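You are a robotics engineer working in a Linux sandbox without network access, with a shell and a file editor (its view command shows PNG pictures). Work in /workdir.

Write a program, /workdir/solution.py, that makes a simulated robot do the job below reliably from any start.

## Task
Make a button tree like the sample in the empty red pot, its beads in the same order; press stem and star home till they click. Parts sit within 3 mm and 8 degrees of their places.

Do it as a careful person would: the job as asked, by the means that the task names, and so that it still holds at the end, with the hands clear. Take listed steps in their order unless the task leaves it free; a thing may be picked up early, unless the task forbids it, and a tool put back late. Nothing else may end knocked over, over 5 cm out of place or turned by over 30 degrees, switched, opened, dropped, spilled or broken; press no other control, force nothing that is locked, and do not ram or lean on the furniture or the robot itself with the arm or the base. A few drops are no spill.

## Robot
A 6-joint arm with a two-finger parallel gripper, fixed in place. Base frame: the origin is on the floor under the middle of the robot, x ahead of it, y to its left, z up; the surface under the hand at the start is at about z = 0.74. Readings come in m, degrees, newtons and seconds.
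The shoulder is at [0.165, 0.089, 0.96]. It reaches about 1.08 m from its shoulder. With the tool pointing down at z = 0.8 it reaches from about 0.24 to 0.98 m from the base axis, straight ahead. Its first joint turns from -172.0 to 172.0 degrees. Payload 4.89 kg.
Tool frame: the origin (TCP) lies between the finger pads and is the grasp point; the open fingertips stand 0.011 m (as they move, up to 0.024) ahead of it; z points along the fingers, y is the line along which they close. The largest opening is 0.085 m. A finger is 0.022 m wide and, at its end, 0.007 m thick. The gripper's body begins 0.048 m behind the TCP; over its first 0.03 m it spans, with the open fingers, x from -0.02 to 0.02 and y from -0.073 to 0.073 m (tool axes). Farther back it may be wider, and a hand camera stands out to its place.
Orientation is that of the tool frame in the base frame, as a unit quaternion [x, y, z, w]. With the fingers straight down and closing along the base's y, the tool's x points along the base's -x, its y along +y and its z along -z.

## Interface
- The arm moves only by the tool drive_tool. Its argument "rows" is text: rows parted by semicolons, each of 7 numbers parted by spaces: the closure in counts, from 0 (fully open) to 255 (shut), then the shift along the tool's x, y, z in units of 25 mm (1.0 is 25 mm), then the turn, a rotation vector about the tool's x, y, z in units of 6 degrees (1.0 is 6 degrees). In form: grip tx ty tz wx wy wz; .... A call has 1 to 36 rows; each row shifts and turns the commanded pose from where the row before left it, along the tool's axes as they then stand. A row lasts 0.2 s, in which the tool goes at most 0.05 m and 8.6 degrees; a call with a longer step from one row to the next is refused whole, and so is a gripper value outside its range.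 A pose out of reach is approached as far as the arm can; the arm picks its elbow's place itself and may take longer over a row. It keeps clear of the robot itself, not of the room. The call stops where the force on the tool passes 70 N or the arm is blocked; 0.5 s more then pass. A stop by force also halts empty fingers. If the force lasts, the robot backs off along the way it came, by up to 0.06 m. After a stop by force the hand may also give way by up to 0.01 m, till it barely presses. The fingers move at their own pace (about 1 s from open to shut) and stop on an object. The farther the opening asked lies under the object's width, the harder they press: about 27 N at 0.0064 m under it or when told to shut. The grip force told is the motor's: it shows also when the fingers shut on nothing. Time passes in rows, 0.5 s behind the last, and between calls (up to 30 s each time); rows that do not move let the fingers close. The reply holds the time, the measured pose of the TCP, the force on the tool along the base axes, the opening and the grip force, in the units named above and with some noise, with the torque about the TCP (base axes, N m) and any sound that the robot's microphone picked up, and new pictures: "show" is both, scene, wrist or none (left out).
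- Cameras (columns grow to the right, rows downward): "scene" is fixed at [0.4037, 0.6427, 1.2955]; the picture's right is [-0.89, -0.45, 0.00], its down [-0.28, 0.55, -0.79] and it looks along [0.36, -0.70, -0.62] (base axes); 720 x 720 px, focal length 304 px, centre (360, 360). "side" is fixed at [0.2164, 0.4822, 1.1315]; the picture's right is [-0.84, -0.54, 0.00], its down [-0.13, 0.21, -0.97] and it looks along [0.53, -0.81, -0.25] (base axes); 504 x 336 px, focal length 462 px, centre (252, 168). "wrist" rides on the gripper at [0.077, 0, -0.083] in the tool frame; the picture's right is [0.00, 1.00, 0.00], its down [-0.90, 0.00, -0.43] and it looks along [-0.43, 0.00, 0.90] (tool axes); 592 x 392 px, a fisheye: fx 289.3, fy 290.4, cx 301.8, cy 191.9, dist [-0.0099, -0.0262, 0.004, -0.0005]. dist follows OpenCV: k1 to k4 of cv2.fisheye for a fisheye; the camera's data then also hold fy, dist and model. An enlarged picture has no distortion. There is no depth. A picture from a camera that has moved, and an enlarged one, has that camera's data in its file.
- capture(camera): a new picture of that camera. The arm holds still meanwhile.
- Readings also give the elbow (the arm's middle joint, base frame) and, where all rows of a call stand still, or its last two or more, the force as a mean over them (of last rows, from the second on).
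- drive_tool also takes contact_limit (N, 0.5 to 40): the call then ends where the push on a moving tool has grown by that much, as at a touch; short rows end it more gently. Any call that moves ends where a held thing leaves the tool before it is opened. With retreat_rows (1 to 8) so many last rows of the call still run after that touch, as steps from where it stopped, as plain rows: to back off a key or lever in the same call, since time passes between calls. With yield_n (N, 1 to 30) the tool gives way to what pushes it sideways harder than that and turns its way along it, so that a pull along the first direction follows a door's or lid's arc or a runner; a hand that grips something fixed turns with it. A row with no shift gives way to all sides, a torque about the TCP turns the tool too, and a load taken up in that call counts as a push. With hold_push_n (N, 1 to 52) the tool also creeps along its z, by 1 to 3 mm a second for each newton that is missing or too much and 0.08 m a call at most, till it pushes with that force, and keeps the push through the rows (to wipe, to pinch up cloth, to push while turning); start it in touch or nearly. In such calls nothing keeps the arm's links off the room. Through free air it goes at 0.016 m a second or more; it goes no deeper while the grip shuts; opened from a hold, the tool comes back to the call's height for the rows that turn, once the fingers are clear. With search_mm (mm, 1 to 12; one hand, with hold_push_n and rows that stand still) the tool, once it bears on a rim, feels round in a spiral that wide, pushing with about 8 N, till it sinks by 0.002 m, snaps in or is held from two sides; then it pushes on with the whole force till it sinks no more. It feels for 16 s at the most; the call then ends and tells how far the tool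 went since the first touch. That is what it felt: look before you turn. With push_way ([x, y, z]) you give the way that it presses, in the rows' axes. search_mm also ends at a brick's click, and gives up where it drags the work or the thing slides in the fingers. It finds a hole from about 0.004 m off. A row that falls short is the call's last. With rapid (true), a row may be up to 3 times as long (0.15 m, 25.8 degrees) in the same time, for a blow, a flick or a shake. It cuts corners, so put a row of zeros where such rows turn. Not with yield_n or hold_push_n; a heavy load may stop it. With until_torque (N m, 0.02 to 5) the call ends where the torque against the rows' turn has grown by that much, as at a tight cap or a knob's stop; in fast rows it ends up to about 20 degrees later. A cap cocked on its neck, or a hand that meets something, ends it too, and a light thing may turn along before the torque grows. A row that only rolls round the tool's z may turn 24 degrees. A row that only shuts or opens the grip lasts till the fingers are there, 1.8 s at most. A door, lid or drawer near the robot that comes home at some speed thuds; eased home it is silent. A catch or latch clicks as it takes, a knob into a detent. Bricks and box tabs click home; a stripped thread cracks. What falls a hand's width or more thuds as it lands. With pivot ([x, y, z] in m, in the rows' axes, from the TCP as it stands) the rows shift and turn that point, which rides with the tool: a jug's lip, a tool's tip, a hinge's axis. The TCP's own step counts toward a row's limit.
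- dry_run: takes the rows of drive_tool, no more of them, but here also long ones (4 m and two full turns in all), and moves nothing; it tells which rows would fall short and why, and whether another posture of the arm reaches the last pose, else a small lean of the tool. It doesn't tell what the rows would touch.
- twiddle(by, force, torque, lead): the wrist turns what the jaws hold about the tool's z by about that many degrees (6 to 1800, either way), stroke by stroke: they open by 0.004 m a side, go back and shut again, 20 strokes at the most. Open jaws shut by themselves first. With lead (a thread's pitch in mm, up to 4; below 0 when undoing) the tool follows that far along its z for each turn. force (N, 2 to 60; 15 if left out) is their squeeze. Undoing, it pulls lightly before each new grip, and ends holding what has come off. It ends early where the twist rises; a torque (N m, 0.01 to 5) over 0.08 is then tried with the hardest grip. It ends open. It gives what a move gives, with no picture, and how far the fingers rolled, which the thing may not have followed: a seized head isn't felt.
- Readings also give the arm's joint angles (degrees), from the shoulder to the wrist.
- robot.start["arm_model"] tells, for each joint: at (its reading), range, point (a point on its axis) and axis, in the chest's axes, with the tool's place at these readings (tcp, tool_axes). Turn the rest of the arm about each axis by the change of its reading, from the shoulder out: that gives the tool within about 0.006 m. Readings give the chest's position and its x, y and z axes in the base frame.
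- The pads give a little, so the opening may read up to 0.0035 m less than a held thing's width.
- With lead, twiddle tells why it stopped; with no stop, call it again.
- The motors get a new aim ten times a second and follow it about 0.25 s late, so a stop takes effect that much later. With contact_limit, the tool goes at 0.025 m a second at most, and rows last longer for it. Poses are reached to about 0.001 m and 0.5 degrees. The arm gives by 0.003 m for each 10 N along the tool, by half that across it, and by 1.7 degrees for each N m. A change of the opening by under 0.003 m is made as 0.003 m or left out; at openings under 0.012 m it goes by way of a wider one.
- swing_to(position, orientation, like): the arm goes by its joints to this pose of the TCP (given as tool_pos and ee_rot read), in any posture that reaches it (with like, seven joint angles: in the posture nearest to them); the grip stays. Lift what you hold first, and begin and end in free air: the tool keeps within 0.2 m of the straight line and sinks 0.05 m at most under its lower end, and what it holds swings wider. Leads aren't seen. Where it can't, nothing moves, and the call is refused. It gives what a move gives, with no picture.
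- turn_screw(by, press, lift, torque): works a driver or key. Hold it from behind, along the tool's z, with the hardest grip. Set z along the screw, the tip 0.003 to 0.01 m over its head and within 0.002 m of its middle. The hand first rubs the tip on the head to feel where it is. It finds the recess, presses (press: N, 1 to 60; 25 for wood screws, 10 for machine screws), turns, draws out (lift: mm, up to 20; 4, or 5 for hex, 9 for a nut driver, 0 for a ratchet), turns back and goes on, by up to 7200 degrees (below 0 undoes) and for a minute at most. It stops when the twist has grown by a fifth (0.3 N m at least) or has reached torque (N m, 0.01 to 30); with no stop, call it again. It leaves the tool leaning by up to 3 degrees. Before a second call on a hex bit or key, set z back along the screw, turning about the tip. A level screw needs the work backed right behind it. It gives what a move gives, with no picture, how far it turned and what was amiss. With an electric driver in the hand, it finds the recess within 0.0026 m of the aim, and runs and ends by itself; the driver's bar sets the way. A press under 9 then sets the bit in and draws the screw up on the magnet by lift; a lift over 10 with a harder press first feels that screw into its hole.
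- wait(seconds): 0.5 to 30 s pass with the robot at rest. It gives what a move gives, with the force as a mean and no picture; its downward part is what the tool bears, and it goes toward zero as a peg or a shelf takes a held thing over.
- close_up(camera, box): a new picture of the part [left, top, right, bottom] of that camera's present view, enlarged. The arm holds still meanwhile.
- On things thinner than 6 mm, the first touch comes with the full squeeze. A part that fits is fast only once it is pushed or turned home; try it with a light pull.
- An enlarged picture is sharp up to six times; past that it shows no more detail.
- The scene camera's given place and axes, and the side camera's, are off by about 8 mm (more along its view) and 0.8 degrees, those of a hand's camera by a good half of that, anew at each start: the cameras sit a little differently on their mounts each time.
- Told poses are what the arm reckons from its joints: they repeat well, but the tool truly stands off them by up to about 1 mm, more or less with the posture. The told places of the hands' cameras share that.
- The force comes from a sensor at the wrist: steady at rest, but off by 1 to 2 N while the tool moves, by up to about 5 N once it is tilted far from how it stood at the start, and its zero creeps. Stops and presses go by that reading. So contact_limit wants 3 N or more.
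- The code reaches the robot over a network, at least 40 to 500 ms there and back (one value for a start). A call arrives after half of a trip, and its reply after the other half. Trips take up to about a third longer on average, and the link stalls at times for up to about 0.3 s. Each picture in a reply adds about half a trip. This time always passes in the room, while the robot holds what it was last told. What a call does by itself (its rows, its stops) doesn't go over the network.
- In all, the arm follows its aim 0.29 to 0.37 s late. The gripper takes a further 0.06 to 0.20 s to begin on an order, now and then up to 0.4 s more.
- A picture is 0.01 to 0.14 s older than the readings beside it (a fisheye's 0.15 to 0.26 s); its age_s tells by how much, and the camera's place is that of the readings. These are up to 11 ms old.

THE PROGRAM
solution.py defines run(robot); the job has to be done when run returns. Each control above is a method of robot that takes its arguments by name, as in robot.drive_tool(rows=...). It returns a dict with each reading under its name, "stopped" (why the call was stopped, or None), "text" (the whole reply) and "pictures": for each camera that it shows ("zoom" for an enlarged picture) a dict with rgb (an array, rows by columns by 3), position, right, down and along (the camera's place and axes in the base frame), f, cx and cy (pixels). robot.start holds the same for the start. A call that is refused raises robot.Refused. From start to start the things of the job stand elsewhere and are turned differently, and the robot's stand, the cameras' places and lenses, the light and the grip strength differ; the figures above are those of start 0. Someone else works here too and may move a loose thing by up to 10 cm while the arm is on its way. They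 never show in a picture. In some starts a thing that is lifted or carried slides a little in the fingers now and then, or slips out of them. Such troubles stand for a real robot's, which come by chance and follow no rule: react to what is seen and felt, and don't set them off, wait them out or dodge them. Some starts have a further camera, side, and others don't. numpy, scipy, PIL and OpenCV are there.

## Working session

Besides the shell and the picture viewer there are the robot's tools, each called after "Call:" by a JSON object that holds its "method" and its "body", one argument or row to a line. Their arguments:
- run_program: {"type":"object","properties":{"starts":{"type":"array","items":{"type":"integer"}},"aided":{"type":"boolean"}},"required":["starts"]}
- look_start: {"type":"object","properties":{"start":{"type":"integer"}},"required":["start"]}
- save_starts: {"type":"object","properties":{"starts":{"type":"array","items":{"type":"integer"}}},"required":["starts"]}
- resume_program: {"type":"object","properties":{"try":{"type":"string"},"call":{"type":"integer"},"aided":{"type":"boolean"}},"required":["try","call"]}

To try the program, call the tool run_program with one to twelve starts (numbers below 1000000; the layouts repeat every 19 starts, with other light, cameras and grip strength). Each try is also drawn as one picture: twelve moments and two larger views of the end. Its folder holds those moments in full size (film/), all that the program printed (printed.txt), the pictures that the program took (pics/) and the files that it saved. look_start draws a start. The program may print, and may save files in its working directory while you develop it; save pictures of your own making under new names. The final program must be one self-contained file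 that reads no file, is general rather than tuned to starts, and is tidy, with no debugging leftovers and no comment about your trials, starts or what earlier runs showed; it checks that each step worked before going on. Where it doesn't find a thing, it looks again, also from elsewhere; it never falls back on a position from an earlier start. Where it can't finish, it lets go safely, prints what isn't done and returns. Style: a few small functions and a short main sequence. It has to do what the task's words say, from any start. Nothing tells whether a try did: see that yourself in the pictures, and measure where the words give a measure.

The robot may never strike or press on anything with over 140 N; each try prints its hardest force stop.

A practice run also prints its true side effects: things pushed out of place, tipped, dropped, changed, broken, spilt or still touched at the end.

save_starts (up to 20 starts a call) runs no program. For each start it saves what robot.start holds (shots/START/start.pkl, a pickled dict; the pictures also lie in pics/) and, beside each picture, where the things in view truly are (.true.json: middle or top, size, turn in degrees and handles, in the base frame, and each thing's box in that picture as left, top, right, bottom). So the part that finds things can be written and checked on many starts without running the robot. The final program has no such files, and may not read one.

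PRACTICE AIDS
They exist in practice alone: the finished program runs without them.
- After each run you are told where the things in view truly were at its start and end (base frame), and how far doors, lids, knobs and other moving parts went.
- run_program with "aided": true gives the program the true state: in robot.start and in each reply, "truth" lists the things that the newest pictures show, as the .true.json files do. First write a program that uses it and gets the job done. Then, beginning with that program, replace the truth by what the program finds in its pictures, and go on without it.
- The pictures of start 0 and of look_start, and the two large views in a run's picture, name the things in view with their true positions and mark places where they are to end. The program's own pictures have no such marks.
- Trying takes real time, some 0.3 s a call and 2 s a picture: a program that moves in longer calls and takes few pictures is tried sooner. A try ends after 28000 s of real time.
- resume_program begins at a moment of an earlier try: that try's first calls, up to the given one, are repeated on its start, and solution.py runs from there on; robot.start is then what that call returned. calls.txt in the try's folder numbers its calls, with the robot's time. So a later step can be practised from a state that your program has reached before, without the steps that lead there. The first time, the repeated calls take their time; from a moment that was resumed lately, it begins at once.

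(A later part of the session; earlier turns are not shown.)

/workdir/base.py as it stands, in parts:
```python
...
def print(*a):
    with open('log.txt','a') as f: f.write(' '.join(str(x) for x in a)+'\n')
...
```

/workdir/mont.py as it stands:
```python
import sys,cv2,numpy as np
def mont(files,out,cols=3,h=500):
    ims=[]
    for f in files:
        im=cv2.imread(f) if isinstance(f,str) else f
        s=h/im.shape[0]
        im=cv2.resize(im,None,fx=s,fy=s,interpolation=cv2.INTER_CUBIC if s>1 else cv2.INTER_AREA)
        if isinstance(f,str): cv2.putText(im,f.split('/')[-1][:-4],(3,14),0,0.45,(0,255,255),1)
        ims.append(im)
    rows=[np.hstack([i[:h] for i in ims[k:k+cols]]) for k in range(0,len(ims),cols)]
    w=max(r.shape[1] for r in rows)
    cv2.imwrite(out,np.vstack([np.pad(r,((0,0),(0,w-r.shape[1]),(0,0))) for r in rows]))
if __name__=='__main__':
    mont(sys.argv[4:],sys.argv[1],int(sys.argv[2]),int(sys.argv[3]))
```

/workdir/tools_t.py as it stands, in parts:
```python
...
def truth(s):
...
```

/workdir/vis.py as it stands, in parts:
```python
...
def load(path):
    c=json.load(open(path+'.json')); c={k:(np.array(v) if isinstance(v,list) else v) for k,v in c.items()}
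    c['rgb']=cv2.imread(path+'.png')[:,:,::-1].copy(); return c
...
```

```bash
cd /workdir && cat feas.py && cat vis.py && cat tools_t.py && cat e4.py && cat e3s.py && ls runs runs/*|head -80
```

```text
import numpy as np,pickle
from tools_t import truth
from vis import *
from scipy.spatial.transform import Rotation as Rot
def orient(yaw,tilt):
    a=np.stack(np.broadcast_arrays(yaw,180-np.asarray(tilt,float)),-1)
    return Rot.from_euler('ZY',a.reshape(-1,2),degrees=True).as_matrix().reshape(a.shape[:-1]+(3,3))
S=np.array([0.06,0,0.96])
def arm(p,R):
    z=R[...,2]; W=p-0.242*z; rel=W-S
    phi=np.arctan2(rel[...,1],rel[...,0])-np.arcsin(0.134/np.hypot(rel[...,0],rel[...,1]))
    n=np.stack([-np.sin(phi),np.cos(phi),0*phi],-1)
    a=np.cross(z,n); a/=np.linalg.norm(a,axis=-1,keepdims=True)
    J5=W-0.1*a; J4=J5-0.127*n
    L=np.linalg.norm(J4-S,axis=-1)
    return W,J5,J4,n,L
if __name__=='__main__':
    W,J5,J4,n,L=arm(np.array([0.8314,-0.2642,1.0243]),orient(-20,0)); print('blocked',J4,n,L)
    for s in range(19):
        st=pickle.load(open(f'shots/{s}/start.pkl','rb'))
        # table offset from the wrist picture
        c=st['pictures']['scene']; ys=np.arange(-0.3,-0.75,-0.002); 
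        prof=[]
        for x in np.arange(0.4,0.6,0.01):
            uv=project(c,np.stack([0*ys+x,ys,0*ys+0.74],-1)).astype(int); prof.append(c['rgb'][uv[:,1].clip(0,719),uv[:,0].clip(0,719)].astype(float))
        prof=np.median(prof,0); g=np.diff(prof[:,0]); e=ys[np.argmax(np.convolve(g,np.ones(5),'same'))]
        wall=round((e+0.005)/0.05)*0.05-0.01
        out=[]
        for t in truth(s):
            if not any(k in t['name'] for k in('bead','button','reel','tree st')): continue
            P=np.array(t['centre']); P[2]=t['foot_top_z'][1]-0.008 if 'stem' not in t['name'] else 0.893
            Y,T=np.meshgrid(np.arange(-180,180,5.),np.arange(0,50,1.)); R=orient(Y,T)
            p=P-0.022*R[...,2]; W,J5,J4,n,L=arm(p,R)
            clear=np.minimum((J4-0.02*n)[...,1]-0.045,W[...,1]-0.06)-wall
            ok=(L<0.808)&(clear>0.012)
            if not ok.any(): out.append((t['name'],'NONE')); continue
            i=np.argmin(np.where(ok,T+0.001*abs(Y),999)); 
            if T.flat[i]>0: out.append((t['name'][:9],int(T.flat[i]),int(Y.flat[i])))
        print(s,round(e,3),round(wall,3),out)
import numpy as np,cv2,json
def load(path):
    c=json.load(open(path+'.json')); c={k:(np.array(v) if isinstance(v,list) else v) for k,v in c.items()}
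    c['rgb']=cv2.imread(path+'.png')[:,:,::-1].copy(); return c
def project(c,P):
    v=(np.asarray(P)-c['position'])@np.array([c['right'],c['down'],c['along']]).T
    if c.get('model')=='fisheye':
        r=np.hypot(v[...,0],v[...,1])+1e-12; th=np.arctan2(r,v[...,2]); k=c['dist']
        d=th*(1+k[0]*th**2+k[1]*th**4+k[2]*th**6+k[3]*th**8)/r
        return np.stack([v[...,0]*d*c['f']+c['cx'],v[...,1]*d*c['fy']+c['cy']],-1)
    return v[...,:2]/v[...,2:]*c['f']+[c['cx'],c['cy']]
def top(c,x0=0.1,x1=1.3,y0=-0.75,y1=0.45,res=0.002,z=0.74):
    X,Y=np.meshgrid(np.arange(x1,x0,-res),np.arange(y1,y0,-res),indexing='ij')
    uv=project(c,np.stack([X,Y,0*X+z],-1)).astype(np.float32)
    im=cv2.remap(c['rgb'],uv[...,0],uv[...,1],cv2.INTER_LINEAR)[:,:,::-1].copy()
    for x in np.arange(x0,x1,0.1): cv2.putText(im,'-%.1f'%x,(0,int((x1-x)/res)+4),0,0.4,(0,255,255))
    for y in np.arange(np.ceil(y0*10)/10,y1,0.1): cv2.putText(im,'|%.1f'%y,(int((y1-y)/res)-2,12),0,0.4,(0,255,255))
    return im
import json,pickle,glob
def truth(s):
    out={}
    for c in ['scene','wrist','side']:
        try: t=json.load(open(f'shots/{s}/pics/000_{c}.true.json'))
        except: continue
        for th in t['things']:
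            out[(th['name'],tuple(th['centre']))]=th
    return list(out.values())
def tipz(w): return 0.011+np.sqrt(0.0575**2-(0.037-(0.085-w)/2)**2)-0.044
def near(a,name,p):
    c=[t for t in a.truth if t['name']==name]
    return min(c,key=lambda t:np.linalg.norm(np.array(t['centre'])-p)) if c else None
def rep(a,name,P,tag):
    t=near(a,name,P)
    if t: print('  ',tag,'t%.0f'%a.r['time_s'],t['centre'],'tilt',t['tilt'],'tool',(a.R.T@(np.array(t['centre'])-a.p)*1e3).round(0),'gap',a.r['finger_gap'],a.r['grip_force'])
    return t
def bearing(p): return np.degrees(np.arctan2(p[1],p[0]-0.06))
def run(robot):
    a=Arm(robot); log=[]
    a.go((0.5,-0.1,1.18),ori(0,15),show='both'); log=[a.r]
    T={}
    for r in log:
        for t in r['truth']: T[(t['name'],round(t['centre'][0],2),round(t['centre'][1],2))]=t
    T=list(T.values())
    stem=np.array([t for t in T if t['name']=='tree stem'][0]['centre']); pot=np.array([t for t in T if t['name']=='empty tree pot'][0]['centre'])
    ok=[t for t in T if any(k in t['name'] for k in ('bead','button','reel')) and np.hypot(t['centre'][0]-.06,t['centre'][1])<0.76 and t['centre'][1]>stem[1]+0.1 and np.linalg.norm(np.array(t['centre'][:2])-pot[:2])>0.11]
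    for t in (ok*6)[:18]:
        name=t['name']; P=np.array(t['centre']); D,_,H=t['size']; print('==',name,P)
        R=ori(bearing(P)); a.grip=counts(D+0.02)
        a.go([P[0],P[1],0.88],R,show='wrist'); t=near(a,name,P); P=np.array(t['centre'])
        if t['tilt']>5: print('tilted',t); continue
        G=np.array([P[0],P[1],0.7415+max(0,H-0.016)+tipz(D)])
        a.go(G,R); a.set_grip(255)
        for q,tag in [([G[0],G[1],1.0],'up'),([0.6,-0.15,1.0],'over'),(G+[0,0,0.05],'back')]:
            r=a.go(q,R,show='wrist'); rep(a,name,a.p+[0,0,-0.02],tag)
            if a.r['finger_gap']<D-0.004 or r['stopped']:
                print(r['text']); robot.wait(seconds=3); a.note(robot.capture(camera='wrist')); print([(t['centre'],t['tilt']) for t in a.truth if t['name']==name]); break
        else: a.go(G,R,step=0.004,contact_limit=4)
        a.set_grip(counts(D+0.02)); a.go([a.p[0],a.p[1],0.88],R)
def tipz(w): return 0.011+np.sqrt(0.0575**2-(0.037-(0.085-w)/2)**2)-0.044
def near(a,name,p):
    c=[t for t in a.truth if t['name']==name]
    return min(c,key=lambda t:np.linalg.norm(np.array(t['centre'])-p)) if c else None
def rep(a,name,P,tag):
    t=near(a,name,P)
    if t: print('  ',tag,'t%.0f'%a.r['time_s'],t['centre'],'tilt',t['tilt'],'tool',(a.R.T@(np.array(t['centre'])-a.p)*1e3).round(0),'gap',a.r['finger_gap'],a.r['grip_force'])
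    return t
def bearing(p): return np.degrees(np.arctan2(p[1],p[0]-0.06))
def run(robot):
    a=Arm(robot); log=[]
    for p,yaw,tilt in [((0.5,0,1.18),0,15),((0.36,-0.15,1.15),0,0),((0.66,-0.2,1.15),0,5),((0.72,0.05,1.15),0,5),((0.62,-0.2,1.15),-70,-10)]:
        a.go(p,ori(yaw,tilt),show='wrist',still=2); log.append(a.r)
    a.go((0.55,-0.12,1.05),ori(0,35),show='wrist',still=2); log.append(a.r)
    log.append(robot.close_up(camera='wrist',box=[170,50,430,310]))
    pickle.dump(log,open('survey.pkl','wb'))
    T={}
    for r in log:
        for t in r['truth']: T[(t['name'],round(t['centre'][0],2),round(t['centre'][1],2))]=t
    T=list(T.values())
    stem=np.array([t for t in T if t['name']=='tree stem'][0]['centre']); pot=np.array([t for t in T if t['name']=='empty tree pot'][0]['centre'])
    ok=[t for t in T if any(k in t['name'] for k in ('bead','button','reel')) and np.hypot(t['centre'][0]-.06,t['centre'][1])<0.76 and t['centre'][1]>stem[1]+0.1 and np.linalg.norm(np.array(t['centre'][:2])-pot[:2])>0.11]
runs:
002_start0
003_start4
004_start0
005_start4
006_start19
006_start20
006_start21
006_start22
006_start24
006_start25
007_start24

runs/002_start0:
calls.txt
film
film.png
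pics
printed.txt
solution.py

runs/003_start4:
pics

runs/004_start0:
calls.txt
film
film.png
pics
printed.txt
solution.py

runs/005_start4:
calls.txt
film
film.png
pics
printed.txt
solution.py

runs/006_start19:
calls.txt
film
film.png
pics
printed.txt
solution.py
survey.pkl

runs/006_start20:
calls.txt
film
film.png
pics
printed.txt
solution.py
survey.pkl

runs/006_start21:
calls.txt
film
film.png
pics
printed.txt
solution.py
survey.pkl

runs/006_start22:
calls.txt
film
film.png
pics
printed.txt
solution.py
survey.pkl

runs/006_start24:
calls.txt
film
film.png
```

View /workdir/start0/pics/000_scene.png

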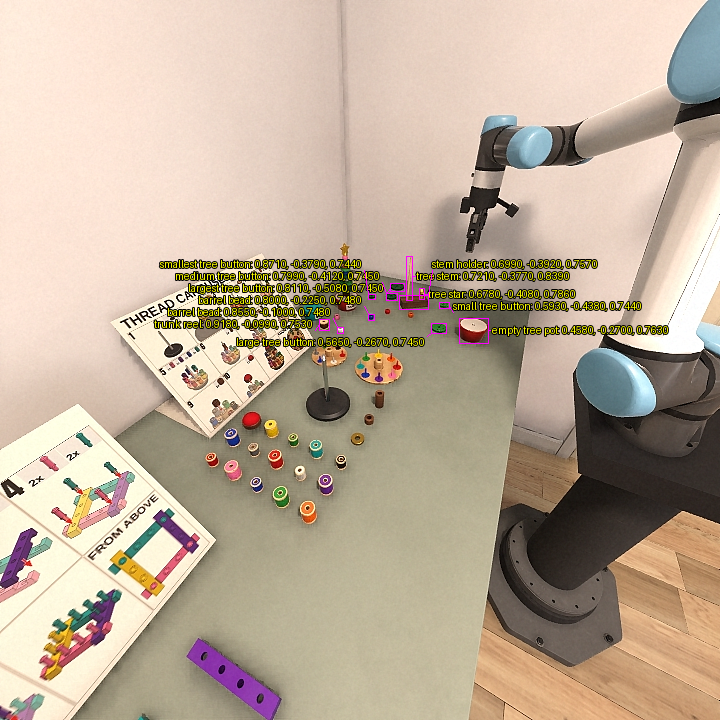

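```bash
cd /workdir && cat > t2.py <<'E'
import pickle,numpy as np,cv2
from mont import mont
log=pickle.load(open('runs/006_start21/survey.pkl','rb'))
ims=[list(r['pictures'].values())[0]['rgb'][:,:,::-1] for r in log]
mont(ims[:6],'v/a.png',3,392)
print(log[0]['truth'][0]); print({k:v for k,v in log[0]['pictures']['wrist'].items() if k!='rgb'})
E
python3 t2.py; python3 - <<'E'
import sys; sys.path.insert(0,'/workdir')
import os; os.chdir('/workdir')
from tools_t import truth
import numpy as np
for s in range(19):
    T=truth(s)
    def g(n): 
        return [t for t in T if t['name']==n]
    out=[]
    for n in ['empty tree pot','tree stem','tree star','trunk reel']:
        out.append((n.split()[-1],[np.round(t['centre'][:2],2).tolist() for t in g(n)][:1]))
    print(s,len(T),out)
E
```

```text
{'name': 'empty tree pot', 'centre': [0.825, -0.311, 0.763], 'size': [0.089, 0.089, 0.046], 'yaw': 112.0, 'tilt': 0, 'foot_top_z': [0.74, 0.786]}
{'position': array([4.036e-01, 7.000e-04, 1.240e+00]), 'right': array([ 0.0029,  1.    , -0.0037]), 'down': array([7.608e-01, 2.000e-04, 6.491e-01]), 'along': array([ 0.6491, -0.0046, -0.7607]), 'f': 289.3, 'cx': 301.8, 'cy': 191.9, 'fy': 290.4, 'dist': array([-0.0099, -0.0262,  0.004 , -0.0005]), 'model': 'fisheye', 'age_s': 0.175}
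0 15 [('pot', [[0.46, -0.27]]), ('stem', [[0.72, -0.38]]), ('star', [[0.68, -0.41]]), ('reel', [[0.92, -0.1]])]
1 16 [('pot', [[0.73, -0.16]]), ('stem', [[0.82, -0.36]]), ('star', [[0.78, -0.34]]), ('reel', [[0.59, -0.26]])]
2 14 [('pot', [[0.82, -0.31]]), ('stem', [[0.81, -0.46]]), ('star', [[0.76, -0.45]]), ('reel', [[0.71, -0.09]])]
3 16 [('pot', [[0.44, -0.06]]), ('stem', [[0.69, -0.32]]), ('star', [[0.64, -0.35]]), ('reel', [[0.86, -0.04]])]
4 15 [('pot', [[0.63, -0.04]]), ('stem', [[0.73, -0.26]]), ('star', [[0.68, -0.27]]), ('reel', [[0.8, -0.18]])]
5 16 [('pot', [[0.8, -0.14]]), ('stem', [[0.82, -0.44]]), ('star', [[0.77, -0.43]]), ('reel', [[0.6, -0.16]])]
6 15 [('pot', [[0.69, -0.17]]), ('stem', [[0.7, -0.45]]), ('star', [[0.66, -0.43]]), ('reel', [[0.5, -0.26]])]
7 14 [('pot', [[0.8, -0.18]]), ('stem', [[0.76, -0.42]]), ('star', [[0.72, -0.4]]), ('reel', [[0.9, -0.09]])]
8 16 [('pot', [[0.83, -0.0]]), ('stem', [[0.85, -0.17]]), ('star', [[0.8, -0.16]]), ('reel', [[0.7, -0.05]])]
9 14 [('pot', [[0.48, -0.14]]), ('stem', [[0.82, -0.48]]), ('star', [[0.77, -0.48]]), ('reel', [[0.87, -0.03]])]
10 16 [('pot', [[0.84, -0.21]]), ('stem', [[0.75, -0.4]]), ('star', [[0.7, -0.4]]), ('reel', [[0.81, -0.08]])]
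11 16 [('pot', [[0.64, -0.04]]), ('stem', [[0.76, -0.28]]), ('star', [[0.71, -0.27]]), ('reel', [[0.75, -0.2]])]
12 16 [('pot', [[0.73, -0.18]]), ('stem', [[0.75, -0.29]]), ('star', [[0.71, -0.32]]), ('reel', [[0.84, -0.23]])]
13 15 [('pot', [[0.75, -0.16]]), ('stem', [[0.83, -0.29]]), ('star', [[0.78, -0.28]]), ('reel', [[0.88, 0.02]])]
14 16 [('pot', [[0.62, -0.09]]), ('stem', [[0.72, -0.38]]), ('star', [[0.67, -0.38]]), ('reel', [[0.77, -0.25]])]
15 14 [('pot', [[0.55, -0.14]]), ('stem', [[0.7, -0.39]]), ('star', [[0.65, -0.38]]), ('reel', [[0.75, -0.19]])]
16 15 [('pot', [[0.68, -0.27]]), ('stem', [[0.66, -0.51]]), ('star', [[0.61, -0.52]]), ('reel', [[0.52, -0.42]])]
17 15 [('pot', [[0.8, -0.1]]), ('stem', [[0.83, -0.32]]), ('star', [[0.78, -0.32]]), ('reel', [[0.65, -0.03]])]
18 16 [('pot', [[0.86, -0.2]]), ('stem', [[0.78, -0.46]]), ('star', [[0.73, -0.46]]), ('reel', [[0.97, -0.14]])]
```

View /workdir/v/a.png

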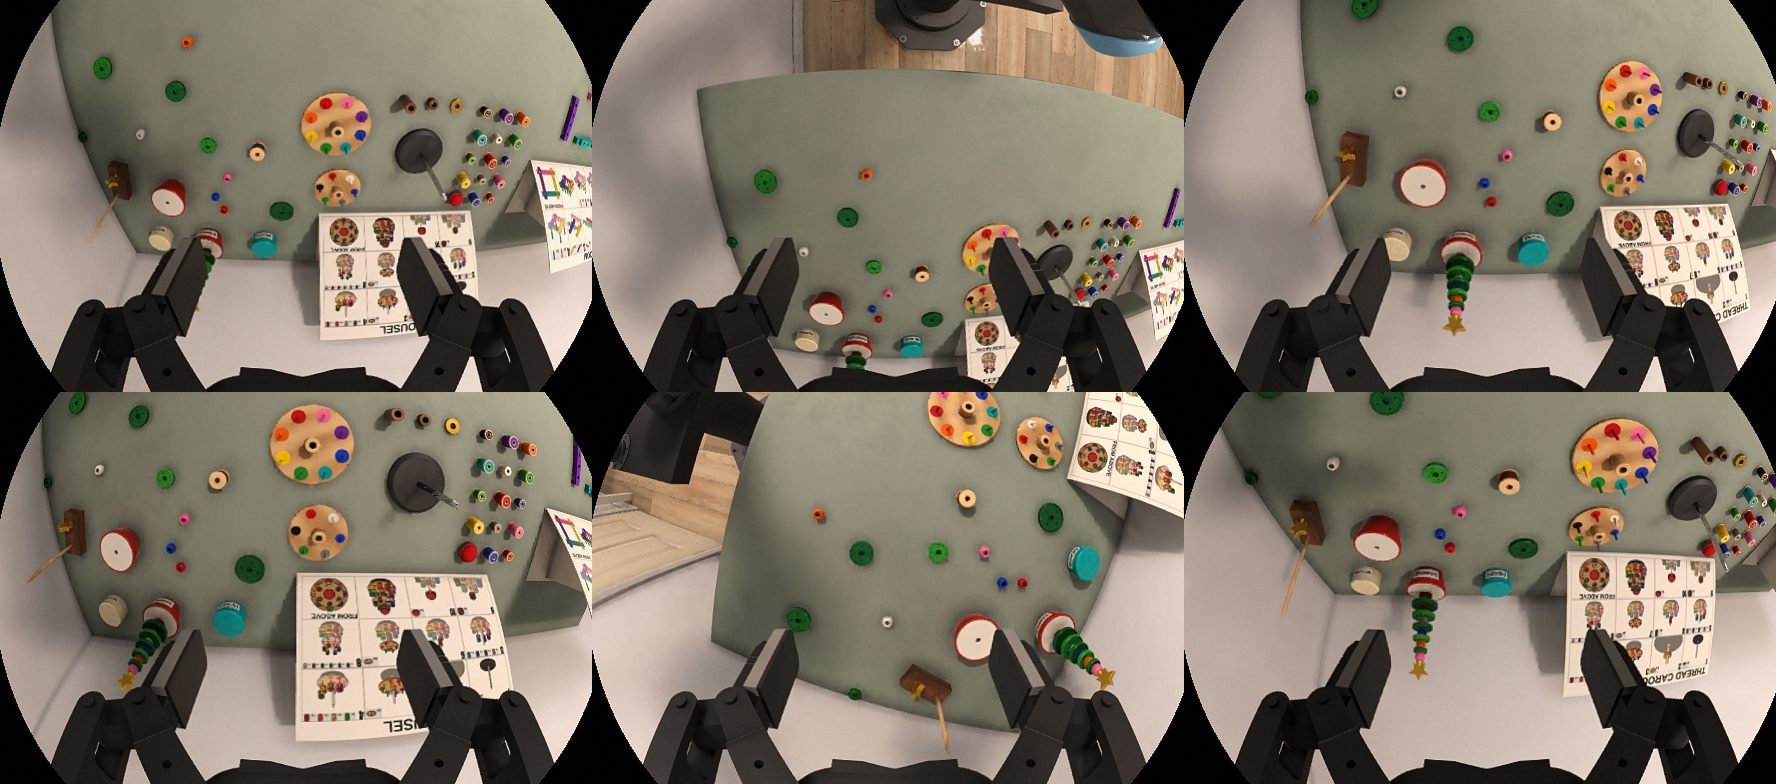

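```bash
cd /workdir && python3 - <<'E'
import pickle,numpy as np
for s in range(19):
    st=pickle.load(open(f'shots/{s}/start.pkl','rb'))
    print(s,st['tool_pos'],st['ee_rot'],st['chest position'],st['joint angles'],list(st['pictures']),st['pictures']['wrist']['f'],st['pictures']['wrist']['rgb'].shape)
import pprint; pprint.pprint(st['arm_model'],width=200)
print([k for k in st])
E
```

```text
0 [0.5231, -0.3416, 1.0104] [0.001, 1.0, 0.001, 0.0] [0.0002, 0.0, 0.96] [-49.9, 11.9, 0.0, 96.5, 108.3, 89.9, -49.8] ['scene', 'wrist', 'side'] 289.3 (392, 592, 3)
1 [0.5679, 0.1102, 1.0732] [0.0, 1.0, 0.0, 0.0] [0.0, 0.0, 0.9601] [-2.7, 2.2, 0.0, 98.0, 100.3, 90.0, -2.7] ['scene', 'wrist', 'side'] 289.3 (392, 592, 3)
2 [0.432, -0.1305, 1.0857] [0.0, 1.0, 0.0, 0.0] [-0.0002, -0.0001, 0.9599] [-39.2, -16.3, 0.0, 112.2, 95.9, 90.0, -39.2] ['scene', 'wrist', 'side'] 289.3 (392, 592, 3)
3 [0.5371, 0.1608, 1.0552] [-0.001, 1.0, -0.001, 0.001] [-0.0, 0.0, 0.9601] [3.3, 0.4, 0.0, 102.5, 103.0, 90.1, 3.2] ['scene', 'wrist', 'side'] 289.3 (392, 592, 3)
4 [0.56, -0.0189, 1.1068] [0.0, 1.0, 0.0, 0.0] [0.0001, -0.0, 0.9602] [-17.7, -1.1, 0.0, 96.4, 95.3, 90.0, -17.7] ['scene', 'wrist', 'side'] 289.3 (392, 592, 3)
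5 [0.5251, 0.1962, 1.0483] [0.0, 1.0, 0.0, 0.0] [0.0001, 0.0001, 0.96] [7.5, 0.8, 0.0, 103.2, 104.0, 90.0, 7.4] ['scene', 'wrist', 'side'] 289.3 (392, 592, 3)
6 [0.4371, -0.2989, 1.0148] [0.0, 1.0, 0.0, 0.0] [-0.0002, -0.0001, 0.9601] [-54.6, -1.2, 0.0, 110.2, 109.1, 90.0, -54.6] ['scene', 'wrist', 'side'] 289.3 (392, 592, 3)
7 [0.4227, -0.2316, 1.0496] [0.001, 1.0, 0.0, 0.0] [0.0001, 0.0, 0.9601] [-50.7, -9.9, 0.0, 112.7, 102.8, 90.0, -50.6] ['scene', 'wrist', 'side'] 289.3 (392, 592, 3)
8 [0.3807, 0.334, 1.0741] [-0.001, 1.0, -0.001, 0.0] [-0.0001, -0.0002, 0.96] [29.4, -5.8, 0.0, 105.6, 99.7, 90.0, 29.2] ['scene', 'wrist', 'side'] 289.3 (392, 592, 3)
9 [0.3818, -0.3932, 1.0895] [0.001, 1.0, -0.001, 0.0] [-0.0001, 0.0002, 0.9599] [-66.0, 0.2, 0.0, 97.7, 98.0, 90.0, -65.9] ['scene', 'wrist', 'side'] 289.3 (392, 592, 3)
10 [0.6374, -0.0966, 1.0137] [0.0, 1.0, 0.001, 0.0] [0.0002, 0.0001, 0.96] [-22.7, 13.1, 0.0, 94.5, 107.5, 90.0, -22.7] ['scene', 'wrist', 'side'] 289.3 (392, 592, 3)
11 [0.605, 0.0544, 1.0332] [0.0, 1.0, 0.0, -0.001] [-0.0, 0.0002, 0.9602] [-8.5, 7.3, 0.0, 98.4, 105.6, 90.0, -8.4] ['scene', 'wrist', 'side'] 289.3 (392, 592, 3)
12 [0.5127, -0.0996, 1.0722] [0.0, 1.0, 0.0, 0.0] [0.0, 0.0001, 0.96] [-29.2, -5.8, 0.0, 105.8, 100.1, 90.0, -29.3] ['scene', 'wrist', 'side'] 289.3 (392, 592, 3)
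13 [0.4794, -0.1861, 1.027] [-0.001, 1.0, -0.001, 0.0] [-0.0002, 0.0, 0.96] [-40.9, -4.9, 0.0, 111.9, 107.1, 90.1, -41.0] ['scene', 'wrist', 'side'] 289.3 (392, 592, 3)
14 [0.5246, -0.1323, 1.0442] [0.0, 1.0, 0.0, 0.0] [-0.0, -0.0, 0.9602] [-32.0, -2.0, 0.0, 106.6, 104.6, 90.0, -32.0] ['scene', 'wrist', 'side'] 289.3 (392, 592, 3)
15 [0.3508, -0.3195, 1.0838] [0.0, 1.0, 0.001, 0.0] [0.0001, -0.0001, 0.96] [-65.8, -10.5, 0.0, 108.1, 97.6, 90.0, -65.8] ['scene', 'wrist', 'side'] 289.3 (392, 592, 3)
16 [0.5115, -0.3511, 1.0953] [0.0, 1.0, 0.0, 0.0] [-0.0, -0.0, 0.96] [-51.4, 9.0, 0.0, 87.3, 96.3, 90.0, -51.4] ['scene', 'wrist', 'side'] 289.3 (392, 592, 3)
17 [0.5547, -0.0817, 1.077] [0.0, 1.0, 0.0, 0.0] [-0.0001, 0.0, 0.96] [-24.9, -0.5, 0.0, 100.2, 99.7, 90.0, -24.9] ['scene', 'wrist', 'side'] 289.3 (392, 592, 3)
18 [0.6157, -0.1115, 1.0058] [-0.001, 1.0, 0.0, -0.001] [-0.0, 0.0, 0.9598] [-25.0, 11.0, 0.0, 98.3, 109.2, 90.0, -25.1] ['scene', 'wrist', 'side'] 289.3 (392, 592, 3)
{'at': [-25.0, 10.96, 0.0, 98.3, 109.2, 90.03, -25.06],
 'axis': [[0.0, 0.0, 1.0], [0.4225, 0.9063, 0.0], [0.0, 0.0, 0.0], [0.4225, 0.9063, 0.0], [-0.4225, -0.9063, 0.0], [-0.9063, 0.4225, 0.0013], [-0.0014, 0.0001, -1.0]],
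 'point': [[0.06, 0.0, 0.0], [0.1183, 0.1251, 0.0], [0.1183, 0.1251, 0.0], [0.1362, -0.0278, 0.4172], [0.4716, -0.1842, 0.2879], [0.5253, -0.0691, 0.2879], [0.6158, -0.1113, 0.1878]],
 'range': [[-170.0, 170.0], [-95.0, 112.0], [0.0, 0.0], [2.0, 164.0], [-66.0, 273.0], [-170.0, 170.0], [-175.0, 175.0]],
 'slides': [False, False, False, False, False, False, False],
 'tcp': [0.6156, -0.1113, 0.0457],
 'tool_axes': [[-1.0, -0.0011, 0.0014], [-0.0011, 1.0, 0.0001], [-0.0014, 0.0001, -1.0]]}
['stopped', 'text', 'time_s', 'tool_pos', 'ee_rot', 'wrist_force', 'wrist_torque', 'finger_gap', 'grip_force', 'joint angles', 'elbow', 'chest position', 'chest axes', 'pictures', 'arm_model']
```

```bash
mkdir -p /workdir/src && cd /workdir && cat > src/a_geometry.py <<'E'
"""Builds a button tree like the sample: stem, reel, buttons and beads in turn, star.

A hand pose is (x, y, z, yaw, tilt): the fingers close along a level line, and lean by
`tilt` degrees toward the heading `yaw`. Lengths are metres unless they are marked mm.
"""
from dataclasses import dataclass

import cv2
import numpy as np
from scipy import ndimage
from scipy.optimize import least_squares, linear_sum_assignment
from scipy.spatial.transform import Rotation

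MM = 1e-3
UP = np.array([0.0, 0.0, 1.0])
TABLE = 0.74


class Failed(Exception):
    """A step could not be done."""


# ---------------------------------------------------------------- geometry

def norm(v):
    return np.linalg.norm(v, axis=-1)


def unit(v):
    return v / (norm(v)[..., None] + 1e-12)


def apart(a, b):
    """Level distance between places."""
    return norm(np.asarray(a)[..., :2] - np.asarray(b)[..., :2])


def at_height(place, z):
    return np.array([place[0], place[1], z])


def rotation(vector):
    return Rotation.from_rotvec(vector).as_matrix()


def heading(yaw):
    a = np.radians(yaw)
    return np.stack([np.cos(a), np.sin(a), np.zeros_like(a)], -1)


def yaw_of(v):
    return np.degrees(np.arctan2(v[..., 1], v[..., 0]))


def tool_axes(pose):
    """The tool's x, y and z as columns, for one pose or many."""
    pose = np.asarray(pose, float)
    ahead, tilt = heading(pose[..., 3]), np.radians(pose[..., 4:])
    y, z = np.cross(UP, ahead), ahead * np.sin(tilt) - UP * np.cos(tilt)
    return np.stack([np.cross(y, z), y, z], -1)


def posed(point, offset, yaw, tilt):
    """The poses that bring `offset` (tool frame) to `point`."""
    angles = np.stack(np.broadcast_arrays(yaw, tilt), -1).astype(float)
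    pose = np.concatenate([np.zeros(angles.shape[:-1] + (3,)), angles], -1)
    pose[..., :3] = point - (tool_axes(pose) @ np.asarray(offset, float)[..., None])[..., 0]
    return pose


def shifted(pose, step):
    return np.asarray(pose, float) + np.r_[step, 0, 0]


def between(a, b, length, turn):
    """Poses from just after a up to b, at most `length` and `turn` apart."""
    count = int(max(norm(b[:3] - a[:3]) / length, norm(b[3:] - a[3:]) / turn)) + 1
    return np.linspace(a, b, count + 1)[1:]


E
cat > src/b_picture.py <<'E'
# ---------------------------------------------------------------- pictures

def pixels(image, uv):
    """The image's values at fractional (column, row) places; zero outside it."""
    flat = np.asarray(uv, np.float32).reshape(-1, uv.shape[-2], 2)
    return cv2.remap(image, flat, None, cv2.INTER_LINEAR).reshape(uv.shape[:-1] + image.shape[2:])


class Picture:
    """A picture of the hand camera, placed by the hand's present calibration."""

    def __init__(self, data, hand):
        self.data, self.rgb, self.gap = data, data["rgb"], hand.gap
        self.tcp, self.tool = hand.pose[:3].copy(), hand.axes
        self.size = np.array(self.rgb.shape[1::-1])
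        self.place(hand.camera_error)

    def place(self, error):
        told = np.array([self.data[k] for k in ("right", "down", "along")]).T
        self.eye = self.data["position"] + self.tool @ error[:3]
        self.axes = rotation(self.tool @ error[3:]) @ told

    def project(self, points):
        d, v = self.data, (points - self.eye) @ self.axes
        if d.get("model") != "fisheye":
            return v[..., :2] / np.maximum(v[..., 2:], 1e-6) * d["f"] + [d["cx"], d["cy"]]
        angle = np.minimum(np.arctan2(norm(v[..., :2]), v[..., 2]), 1.3)
        bent = angle * np.polyval([*d["dist"][::-1], 1], angle ** 2)
        return unit(v[..., :2]) * bent[..., None] * [d["f"], d["fy"]] + [d["cx"], d["cy"]]

    def shows(self, points):
        """Which points lie in the frame and not behind a finger."""
        uv = self.project(points)
        framed = ((uv > 3) & (uv < self.size - 4)).all(-1)
        return framed & ~behind_fingers((self.eye - self.tcp) @ self.tool, (points - self.tcp) @ self.tool, self.gap)

    def edges(self):
        """Thin edges; each is a vector at twice the angle of its normal, so its sign is lost."""
        smooth = cv2.GaussianBlur(np.log(self.rgb.astype(np.float32) + 20), (0, 0), 1.2)
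        dv, du = np.gradient(smooth, axis=(0, 1))
        doubled = ((du + 1j * dv) ** 2).mean(-1)
        strength, normal = np.sqrt(abs(doubled)), np.exp(0.5j * np.angle(doubled))
        uv, step = np.dstack(np.indices(strength.shape)[::-1]), np.dstack([normal.real, normal.imag])
        crest = (strength >= pixels(strength, uv + step)) & (strength > pixels(strength, uv - step))
        grain = max(0.006, 4 * np.percentile(strength, 30))
        field = crest * strength ** 4 / (strength ** 4 + grain ** 4) * normal ** 2
        return np.dstack([field.real, field.imag]).astype(np.float32)


def finger_reach(gap):
    """How far the fingertips stand ahead of the TCP at this opening."""
    return np.sqrt(0.0575 ** 2 - (gap / 2 - 0.0055) ** 2) - 0.033


def behind_fingers(eye, points, gap):
    """Which points (tool frame) a finger hides from the eye."""
    hidden = np.zeros(points.shape[:-1], bool)
    for x in (0.011, 0.0, -0.011):
        share = (eye[0] - x) / (eye[0] - points[..., 0] + 1e-9)
        hit = eye + (points - eye) * share[..., None]
        back, out = finger_reach(gap) - hit[..., 2], abs(hit[..., 1]) - gap / 2
        hidden |= (share > 0) & (share < 1) & (back > -MM) & (out > -MM) & (out < 0.01 + 0.7 * back)
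    return hidden


E
cat > src/c_hand.py <<'E'
# ---------------------------------------------------------------- the hand

CAMERA = np.array([0.077, 0.0, -0.083])  # tool frame
OPEN = 0.085


class Hand:
    """Moves by poses and keeps the latest readings."""

    def __init__(self, robot):
        self.robot, self.closure = robot, 0
        self.camera_error = np.zeros(6)  # shift and turn of the hand camera, tool frame
        self.read(robot.start)

    def read(self, reply):
        self.axes = Rotation.from_quat(reply["ee_rot"]).as_matrix()
        yaw = yaw_of(np.cross(self.axes[:, 1], UP))
        tilt = np.degrees(np.arctan2(self.axes[:, 2] @ heading(yaw), -self.axes[2, 2]))
        self.pose = np.r_[reply["tool_pos"], yaw, tilt]
        self.gap, self.stopped = reply["finger_gap"], reply["stopped"]
        self.force = np.array(reply.get("mean force", reply["wrist_force"]))
        self.clicked = "snap" in str(reply.get("heard"))

    def drive(self, steps, **options):
        rows = "; ".join(f"{self.closure} " + " ".join(f"{v:.4f}" for v in step) for step in steps)
        self.read(self.robot.drive_tool(rows=rows, **options))

    def follow(self, *corners, stride=0.035, **options):
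        """Goes straight from corner to corner; False if it was stopped on the way."""
        poses, last = [], self.pose
        for corner in corners:
            poses += [*between(last, corner, stride, 7.5), corner]
            last = corner
        for part in np.array_split(poses, len(poses) // 34 + 1):
            place, axes, steps = self.pose[:3], self.axes, []
            for pose, new in zip(part, tool_axes(part)):
                turn = Rotation.from_matrix(axes.T @ new).as_rotvec(degrees=True)
                steps.append([*((pose[:3] - place) @ axes / 0.025), *(turn / 6)])
                place, axes = pose[:3], new
            self.drive(steps + [[0] * 6] * 2, **options)
            if self.stopped:
                return False
        return True

    def shift(self, step, **options):
        return self.follow(shifted(self.pose, step), **options)

    def jaws(self, opening):
        self.closure = int(round(255 * (1 - min(opening, OPEN) / OPEN)))
        self.drive([[0] * 6])

    def look(self):
        return Picture(self.robot.capture(camera="wrist")["pictures"]["wrist"], self)

    def close_up(self, point, radius):
        """An enlarged picture of what lies within `radius` of the point."""
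        view = Picture(self.robot.start["pictures"]["wrist"], self)
        start = Rotation.from_quat(self.robot.start["ee_rot"]).as_matrix()
        view.place(np.zeros(6))
        local = (point - self.pose[:3]) @ self.axes
        middle = view.project(self.robot.start["tool_pos"] + start @ local)
        half = np.clip(view.data["f"] * radius / norm(local - CAMERA), 50, 190)
        middle = np.clip(middle, half, view.size - half)
        box = [int(v) for v in (*(middle - half), *(middle + half))]
        return Picture(self.robot.close_up(camera="wrist", box=box)["pictures"]["zoom"], self)


E
cat > x1.py <<'E'
import pickle
def LOG(*a):
    with open('log.txt','a') as f: f.write(' '.join(str(x) for x in a)+'\n')
np.set_printoptions(precision=4,suppress=True,linewidth=150)
def run(robot):
    h=Hand(robot); T={}; data=[]
    def note(r):
        for t in r.get('truth',[]): T[(t['name'],round(t['centre'][0],2),round(t['centre'][1],2))]=t
    note(robot.start)
    def go(*q):
        h.follow(*[np.array(a,float) for a in q]); LOG('go',q[-1],((h.pose-q[-1])*[1e3,1e3,1e3,1,1]).round(2),h.stopped)
    go((0.55,-0.1,1.15,0,10)); note(robot.capture(camera='wrist'))
    def get(n): return [np.array(t['centre']) for t in T.values() if t['name']==n]
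    def shot(name,P,rad):
        p=h.close_up(P,rad); data.append(dict(name=name,P=P,data=p.data,tcp=p.tcp,tool=p.tool,gap=p.gap))
    pot=get('empty tree pot')[0]
    D=np.array([-0.4308,0,0.9025])
    for yaw,tilt,d,ang in [(0,0,0.33,25),(0,-25,0.17,25),(70,10,0.2,20),(140,-25,0.3,30),(-140,20,0.2,10),(-70,-20,0.25,10),(0,25,0.22,25),(30,0,0.15,28)]:
        a=np.radians(ang); q=posed(pot,CAMERA+d*np.array([-np.sin(a),0,np.cos(a)]),yaw,tilt)
        go([*h.pose[:2],max(h.pose[2],1.0),*h.pose[3:]],[*q[:2],max(q[2],1.0),*q[3:]],q); shot('pot',pot,0.06)
    stem=get('tree stem')[0]
    for name,rad in [('barrel bead',0.016),('trunk reel',0.026),('largest tree button',0.036),('large tree button',0.033),('medium tree button',0.03),('small tree button',0.026),('smallest tree button',0.022)]:
        c=[p for p in get(name) if p[1]>stem[1]+0.05 or apart(p,stem)>0.15]
        c.sort(key=lambda p:p[0])
        for P in c[:2]:
            far=apart(P,[0.06,0])>0.72
            LOG(name,P)
            for yaw,tilt in [(0,0 if not far else 15),(0,25)]:
                q=posed(P,[0,0,0.07 if P[1]>-0.25 else 0.2],yaw,tilt)
                go([*h.pose[:2],1.0,0,tilt],[*q[:2],1.0,*q[3:]],q); shot(name,P,rad)
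    star=get('tree star')[0]
    for yaw,tilt,off in [(40,10,0.19),(0,20,0.19),(90,25,0.19),(90,50,0.17)]:
        q=posed(star,[0,0,off],yaw,tilt)
        go([*h.pose[:2],1.02,*h.pose[3:]],[*q[:2],1.02,*q[3:]],q); shot('star',star,0.03); shot('stem',stem,0.11); shot('tip',at_height(stem,0.925),0.02)
    go([*h.pose[:2],1.05,*h.pose[3:]],(0.5,0.0,1.05,0,0))
    side=[]
    for yaw,gap in [(-57,0.085),(-57,0.02),(33,0.02),(123,0.06)]:
        h.jaws(gap); go((0.47,0.05,0.9,yaw,0)); r=robot.capture(camera='side'); side.append((r['pictures']['side'],h.pose.copy(),h.gap))
    pickle.dump((data,side,list(T.values())),open('data.pkl','wb'))
E
cat src/a_geometry.py src/b_picture.py src/c_hand.py x1.py > solution.py; python3 - <<'E'
import sys; sys.path.insert(0,'/workdir')
import os; os.chdir('/workdir')
from tools_t import truth
for s in (3,11):
  for t in truth(s): print(s,t['name'],t['centre'],t['yaw'])
E
```

```text
3 empty tree pot [0.439, -0.058, 0.763] 116.0
3 trunk reel [0.862, -0.042, 0.753] -17.0
3 largest tree button [0.81, -0.352, 0.745] -46.0
3 barrel bead [0.739, -0.247, 0.748] 100.0
3 large tree button [0.681, -0.135, 0.745] -29.0
3 barrel bead [0.524, -0.415, 0.748] 72.0
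3 medium tree button [0.865, -0.117, 0.745] -30.0
3 barrel bead [0.635, -0.203, 0.748] -125.0
3 small tree button [0.561, -0.366, 0.744] 77.0
3 barrel bead [0.533, -0.105, 0.748] 50.0
3 smallest tree button [0.69, -0.447, 0.744] 35.0
3 barrel bead [0.611, -0.073, 0.748] 64.0
3 tree stem [0.687, -0.324, 0.839] -64.0
3 tree star [0.64, -0.347, 0.786] -64.0
3 long spacer [0.55, 0.247, 0.762] -90.0
3 large turntable [0.61, 0.118, 0.757] -65.0
11 empty tree pot [0.641, -0.039, 0.763] 135.0
11 trunk reel [0.754, -0.196, 0.753] -61.0
11 largest tree button [0.543, -0.227, 0.745] -175.0
11 barrel bead [0.665, 0.097, 0.748] -160.0
11 large tree button [0.424, -0.254, 0.745] 179.0
11 barrel bead [0.785, 0.001, 0.748] -51.0
11 medium tree button [0.77, 0.071, 0.745] -132.0
11 barrel bead [0.437, -0.001, 0.748] -164.0
11 small tree button [0.557, -0.315, 0.744] -24.0
11 barrel bead [0.771, -0.073, 0.748] 5.0
11 smallest tree button [0.834, -0.179, 0.744] -131.0
11 barrel bead [0.511, -0.012, 0.748] -146.0
11 tree stem [0.765, -0.279, 0.839] -101.0
11 tree star [0.714, -0.268, 0.786] -101.0
11 large turntable [0.61, 0.218, 0.757] -65.0
11 small turntable [0.767, 0.231, 0.754] -130.0
```

```bash
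cd /workdir && python3 feas.py | sed -n '16p' && python3 - <<'E'
from tools_t import truth
for t in truth(14): print(t['name'],t['centre'],t['yaw'])
E
sed -i 's/\[(40,10,0.19),(0,20,0.19),(90,25,0.19),(90,50,0.17)\]/[(-40,25,0.19),(-90,20,0.19),(-120,30,0.16),(-80,50,0.15)]/; s/c=\[p for p in get(name) if .*/c=[p for p in get(name) if p[1]>-0.3 and apart(p,stem)>0.14 and apart(p,pot)>0.09]/' x1.py && cat src/a_geometry.py src/b_picture.py src/c_hand.py x1.py > solution.py
```

```text
14 -0.524 -0.51 []
empty tree pot [0.621, -0.094, 0.763] 84.0
trunk reel [0.77, -0.247, 0.753] 84.0
largest tree button [0.839, -0.031, 0.745] -24.0
barrel bead [0.709, -0.06, 0.748] 95.0
large tree button [0.732, -0.121, 0.745] -78.0
barrel bead [0.598, -0.314, 0.748] -69.0
medium tree button [0.506, -0.122, 0.745] 59.0
barrel bead [0.658, -0.257, 0.748] 170.0
small tree button [0.503, -0.363, 0.744] 139.0
barrel bead [0.767, -0.323, 0.748] -12.0
smallest tree button [0.565, -0.387, 0.744] -160.0
barrel bead [0.483, -0.305, 0.748] -27.0
tree stem [0.719, -0.38, 0.839] -84.0
tree star [0.668, -0.385, 0.786] -84.0
large turntable [0.61, 0.118, 0.757] -65.0
stem holder [0.693, -0.383, 0.757] -84.0
```

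Call:
{"method": "run_program", "body": {
  "starts": [14],
  "aided": true
}}

```text
start 14: the program ran to its end; ended at 161 s after 68 calls; force stops 0; side effects: none; picture: runs/008_start14/film.png
truly, at the start (base frame, m): empty tree pot middle [0.621, -0.094, 0.763], turned 84.0 degrees; trunk reel middle [0.77, -0.247, 0.753], turned 84.0 degrees; largest tree button middle [0.839, -0.031, 0.745], turned -24.0 degrees; barrel bead middle [0.709, -0.06, 0.748], turned 95.0 degrees; large tree button middle [0.732, -0.121, 0.745], turned -78.0 degrees; barrel bead middle [0.598, -0.314, 0.748], turned -69.0 degrees; medium tree button middle [0.506, -0.122, 0.745], turned 59.0 degrees; barrel bead middle [0.658, -0.257, 0.748], turned 170.0 degrees; small tree button middle [0.503, -0.363, 0.744], turned 139.0 degrees; barrel bead middle [0.767, -0.323, 0.748], turned -12.0 degrees; smallest tree button middle [0.565, -0.387, 0.744], turned -160.0 degrees; barrel bead middle [0.483, -0.305, 0.748], turned -27.0 degrees; tree stem middle [0.719, -0.38, 0.839], turned -84.0 degrees; tree star middle [0.668, -0.385, 0.786], turned -84.0 degrees; large turntable middle [0.61, 0.118, 0.757], turned -65.0 degrees; stem holder middle [0.693, -0.383, 0.757], turned -84.0 degrees
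truly, at the end (base frame, m): empty tree pot middle [0.621, -0.094, 0.763], turned 84.0 degrees; trunk reel middle [0.77, -0.247, 0.753], turned 84.0 degrees; largest tree button middle [0.839, -0.031, 0.745], turned -24.0 degrees; barrel bead middle [0.709, -0.06, 0.748], turned 95.0 degrees; large tree button middle [0.732, -0.121, 0.745], turned -78.0 degrees; medium tree button middle [0.506, -0.122, 0.745], turned 59.0 degrees; barrel bead middle [0.658, -0.257, 0.748], turned 170.0 degrees; small tree button middle [0.503, -0.363, 0.744], turned 139.0 degrees; barrel bead middle [0.767, -0.323, 0.748], turned -12.0 degrees; smallest tree button middle [0.565, -0.387, 0.744], turned -160.0 degrees; barrel bead middle [0.483, -0.305, 0.748], turned -27.0 degrees; tree stem middle [0.719, -0.38, 0.839], turned -84.0 degrees; tree star middle [0.668, -0.385, 0.786], turned -84.0 degrees; large turntable middle [0.61, 0.118, 0.757], turned -65.0 degrees; long spacer middle [0.55, 0.247, 0.762], turned -90.0 degrees; short spacer middle [0.55, 0.306, 0.748], turned -90.0 degrees
```

```bash
cd /workdir && cut -c1-150 runs/008_start14/log.txt | head -40; cat > t3.py <<'E'
import pickle,numpy as np,cv2
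from mont import mont
data,side,T=pickle.load(open('runs/008_start14/data.pkl','rb'))
print([(i,d['name']) for i,d in enumerate(data)])
mont([d['data']['rgb'][:,:,::-1] for d in data],'v/a.png',8,240)
mont([s[0]['rgb'][:,:,::-1] for s in side],'v/b.png',2,600)
E
python3 t3.py
```

```text
go (0.55, -0.1, 1.15, 0, 10) [-0.1   0.6  -0.5   0.   -0.02] None
go [ 0.5585 -0.094   0.9791  0.      0.    ] [-0.14 -0.3   0.62  0.    0.11] None
go [  0.6557  -0.094    0.8252   0.     -25.    ] [-0.11 -0.4  -0.43 -0.02 -0.07] None
go [ 0.6177 -0.1032  0.8678 70.     10.    ] [-0.26  0.57  1.16 -0.19 -0.2 ] None
go [  0.6144  -0.0885   0.9541 140.     -25.    ] [ 0.56  0.1  -0.09  0.4  -0.01] None
go [   0.6204   -0.0945    0.8845 -140.       20.    ] [ 0.67 -0.32 -0.05 -0.14  0.03] None
go [  0.6509  -0.1761   0.9049 -70.     -20.    ] [-0.19  0.41  0.83  0.08  0.08] None
go [ 0.5573 -0.094   0.8617  0.     25.    ] [-0.33  0.7   0.17 -0.22  0.07] None
go [ 0.6267 -0.0907  0.8124 30.      0.    ] [-0.5  -0.39 -0.64  0.02 -0.14] None
barrel bead [ 0.709 -0.06   0.748]
go [ 0.709 -0.06   0.818  0.     0.   ] [-0.1   0.2   0.6   0.23  0.  ] None
go [ 0.6794 -0.06    0.8114  0.     25.    ] [0.08 0.1  0.26 0.06 0.07] None
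trunk reel [ 0.77  -0.247  0.753]
go [ 0.7519 -0.247   0.8206  0.     15.    ] [-0.38 -0.5  -0.41 -0.02  0.06] None
go [ 0.7404 -0.247   0.8164  0.     25.    ] [ 0.88  0.4  -0.04 -0.17 -0.29] None
largest tree button [ 0.839 -0.031  0.745]
go [ 0.8209 -0.031   0.8126  0.     15.    ] [-0.08 -0.2  -0.01  0.2   0.06] None
go [ 0.8094 -0.031   0.8084  0.     25.    ] [-0.32 -0.1   0.36 -0.17 -0.04] None
large tree button [ 0.732 -0.121  0.745]
go [ 0.732 -0.121  0.815  0.     0.   ] [-0.1   0.3   0.1  -0.11 -0.  ] None
go [ 0.7024 -0.121   0.8084  0.     25.    ] [-0.02 -0.3   0.26 -0.05  0.07] None
medium tree button [ 0.506 -0.122  0.745]
go [ 0.506 -0.122  0.815  0.     0.   ] [-0.2  -0.7  -0.1   0.    0.11] None
go [ 0.4764 -0.122   0.8084  0.     25.    ] [ 0.28  0.1   0.06  0.2  -0.04] None
go [  0.6065  -0.3334   0.9582 -40.      25.    ] [ 0.51  0.79  0.7  -0.03  0.22] None
go [  0.668   -0.32     0.9645 -90.      20.    ] [ 0.1  -0.08 -0.74  0.    0.04] None
go [   0.708    -0.3157    0.9246 -120.       30.    ] [-0.5  -0.18 -0.06  0.24  0.16] None
go [  0.648   -0.2718   0.8824 -80.      50.    ] [ 0.45  0.04 -0.32 -0.27 -0.28] None
go (0.5, 0.0, 1.05, 0, 0) [-0.3   0.6  -0.2  -0.23  0.12] None
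go (0.47, 0.05, 0.9, -57, 0) [-1.1  -0.5  -0.4   0.38 -0.16] None
go (0.47, 0.05, 0.9, -57, 0) [ 0.7  -0.1  -0.2  -0.13  0.22] None
go (0.47, 0.05, 0.9, 33, 0) [-0.6   0.4  -0.1  -0.01 -0.03] None
go (0.47, 0.05, 0.9, 123, 0) [ 0.    0.3  -0.4  -0.23  0.3 ] None
[(0, 'pot'), (1, 'pot'), (2, 'pot'), (3, 'pot'), (4, 'pot'), (5, 'pot'), (6, 'pot'), (7, 'pot'), (8, 'barrel bead'), (9, 'barrel bead'), (10, 'trunk reel'), (11, 'trunk reel'), (12, 'largest tree button'), (13, 'largest tree button'), (14, 'large tree button'), (15, 'large tree button'), (16, 'medium tree button'), (17, 'medium tree button'), (18, 'star'), (19, 'stem'), (20, 'tip'), (21, 'star'), (22, 'stem'), (23, 'tip'), (24, 'star'), (25, 'stem'), (26, 'tip'), (27, 'star'), (28, 'stem'), (29, 'tip')]
```

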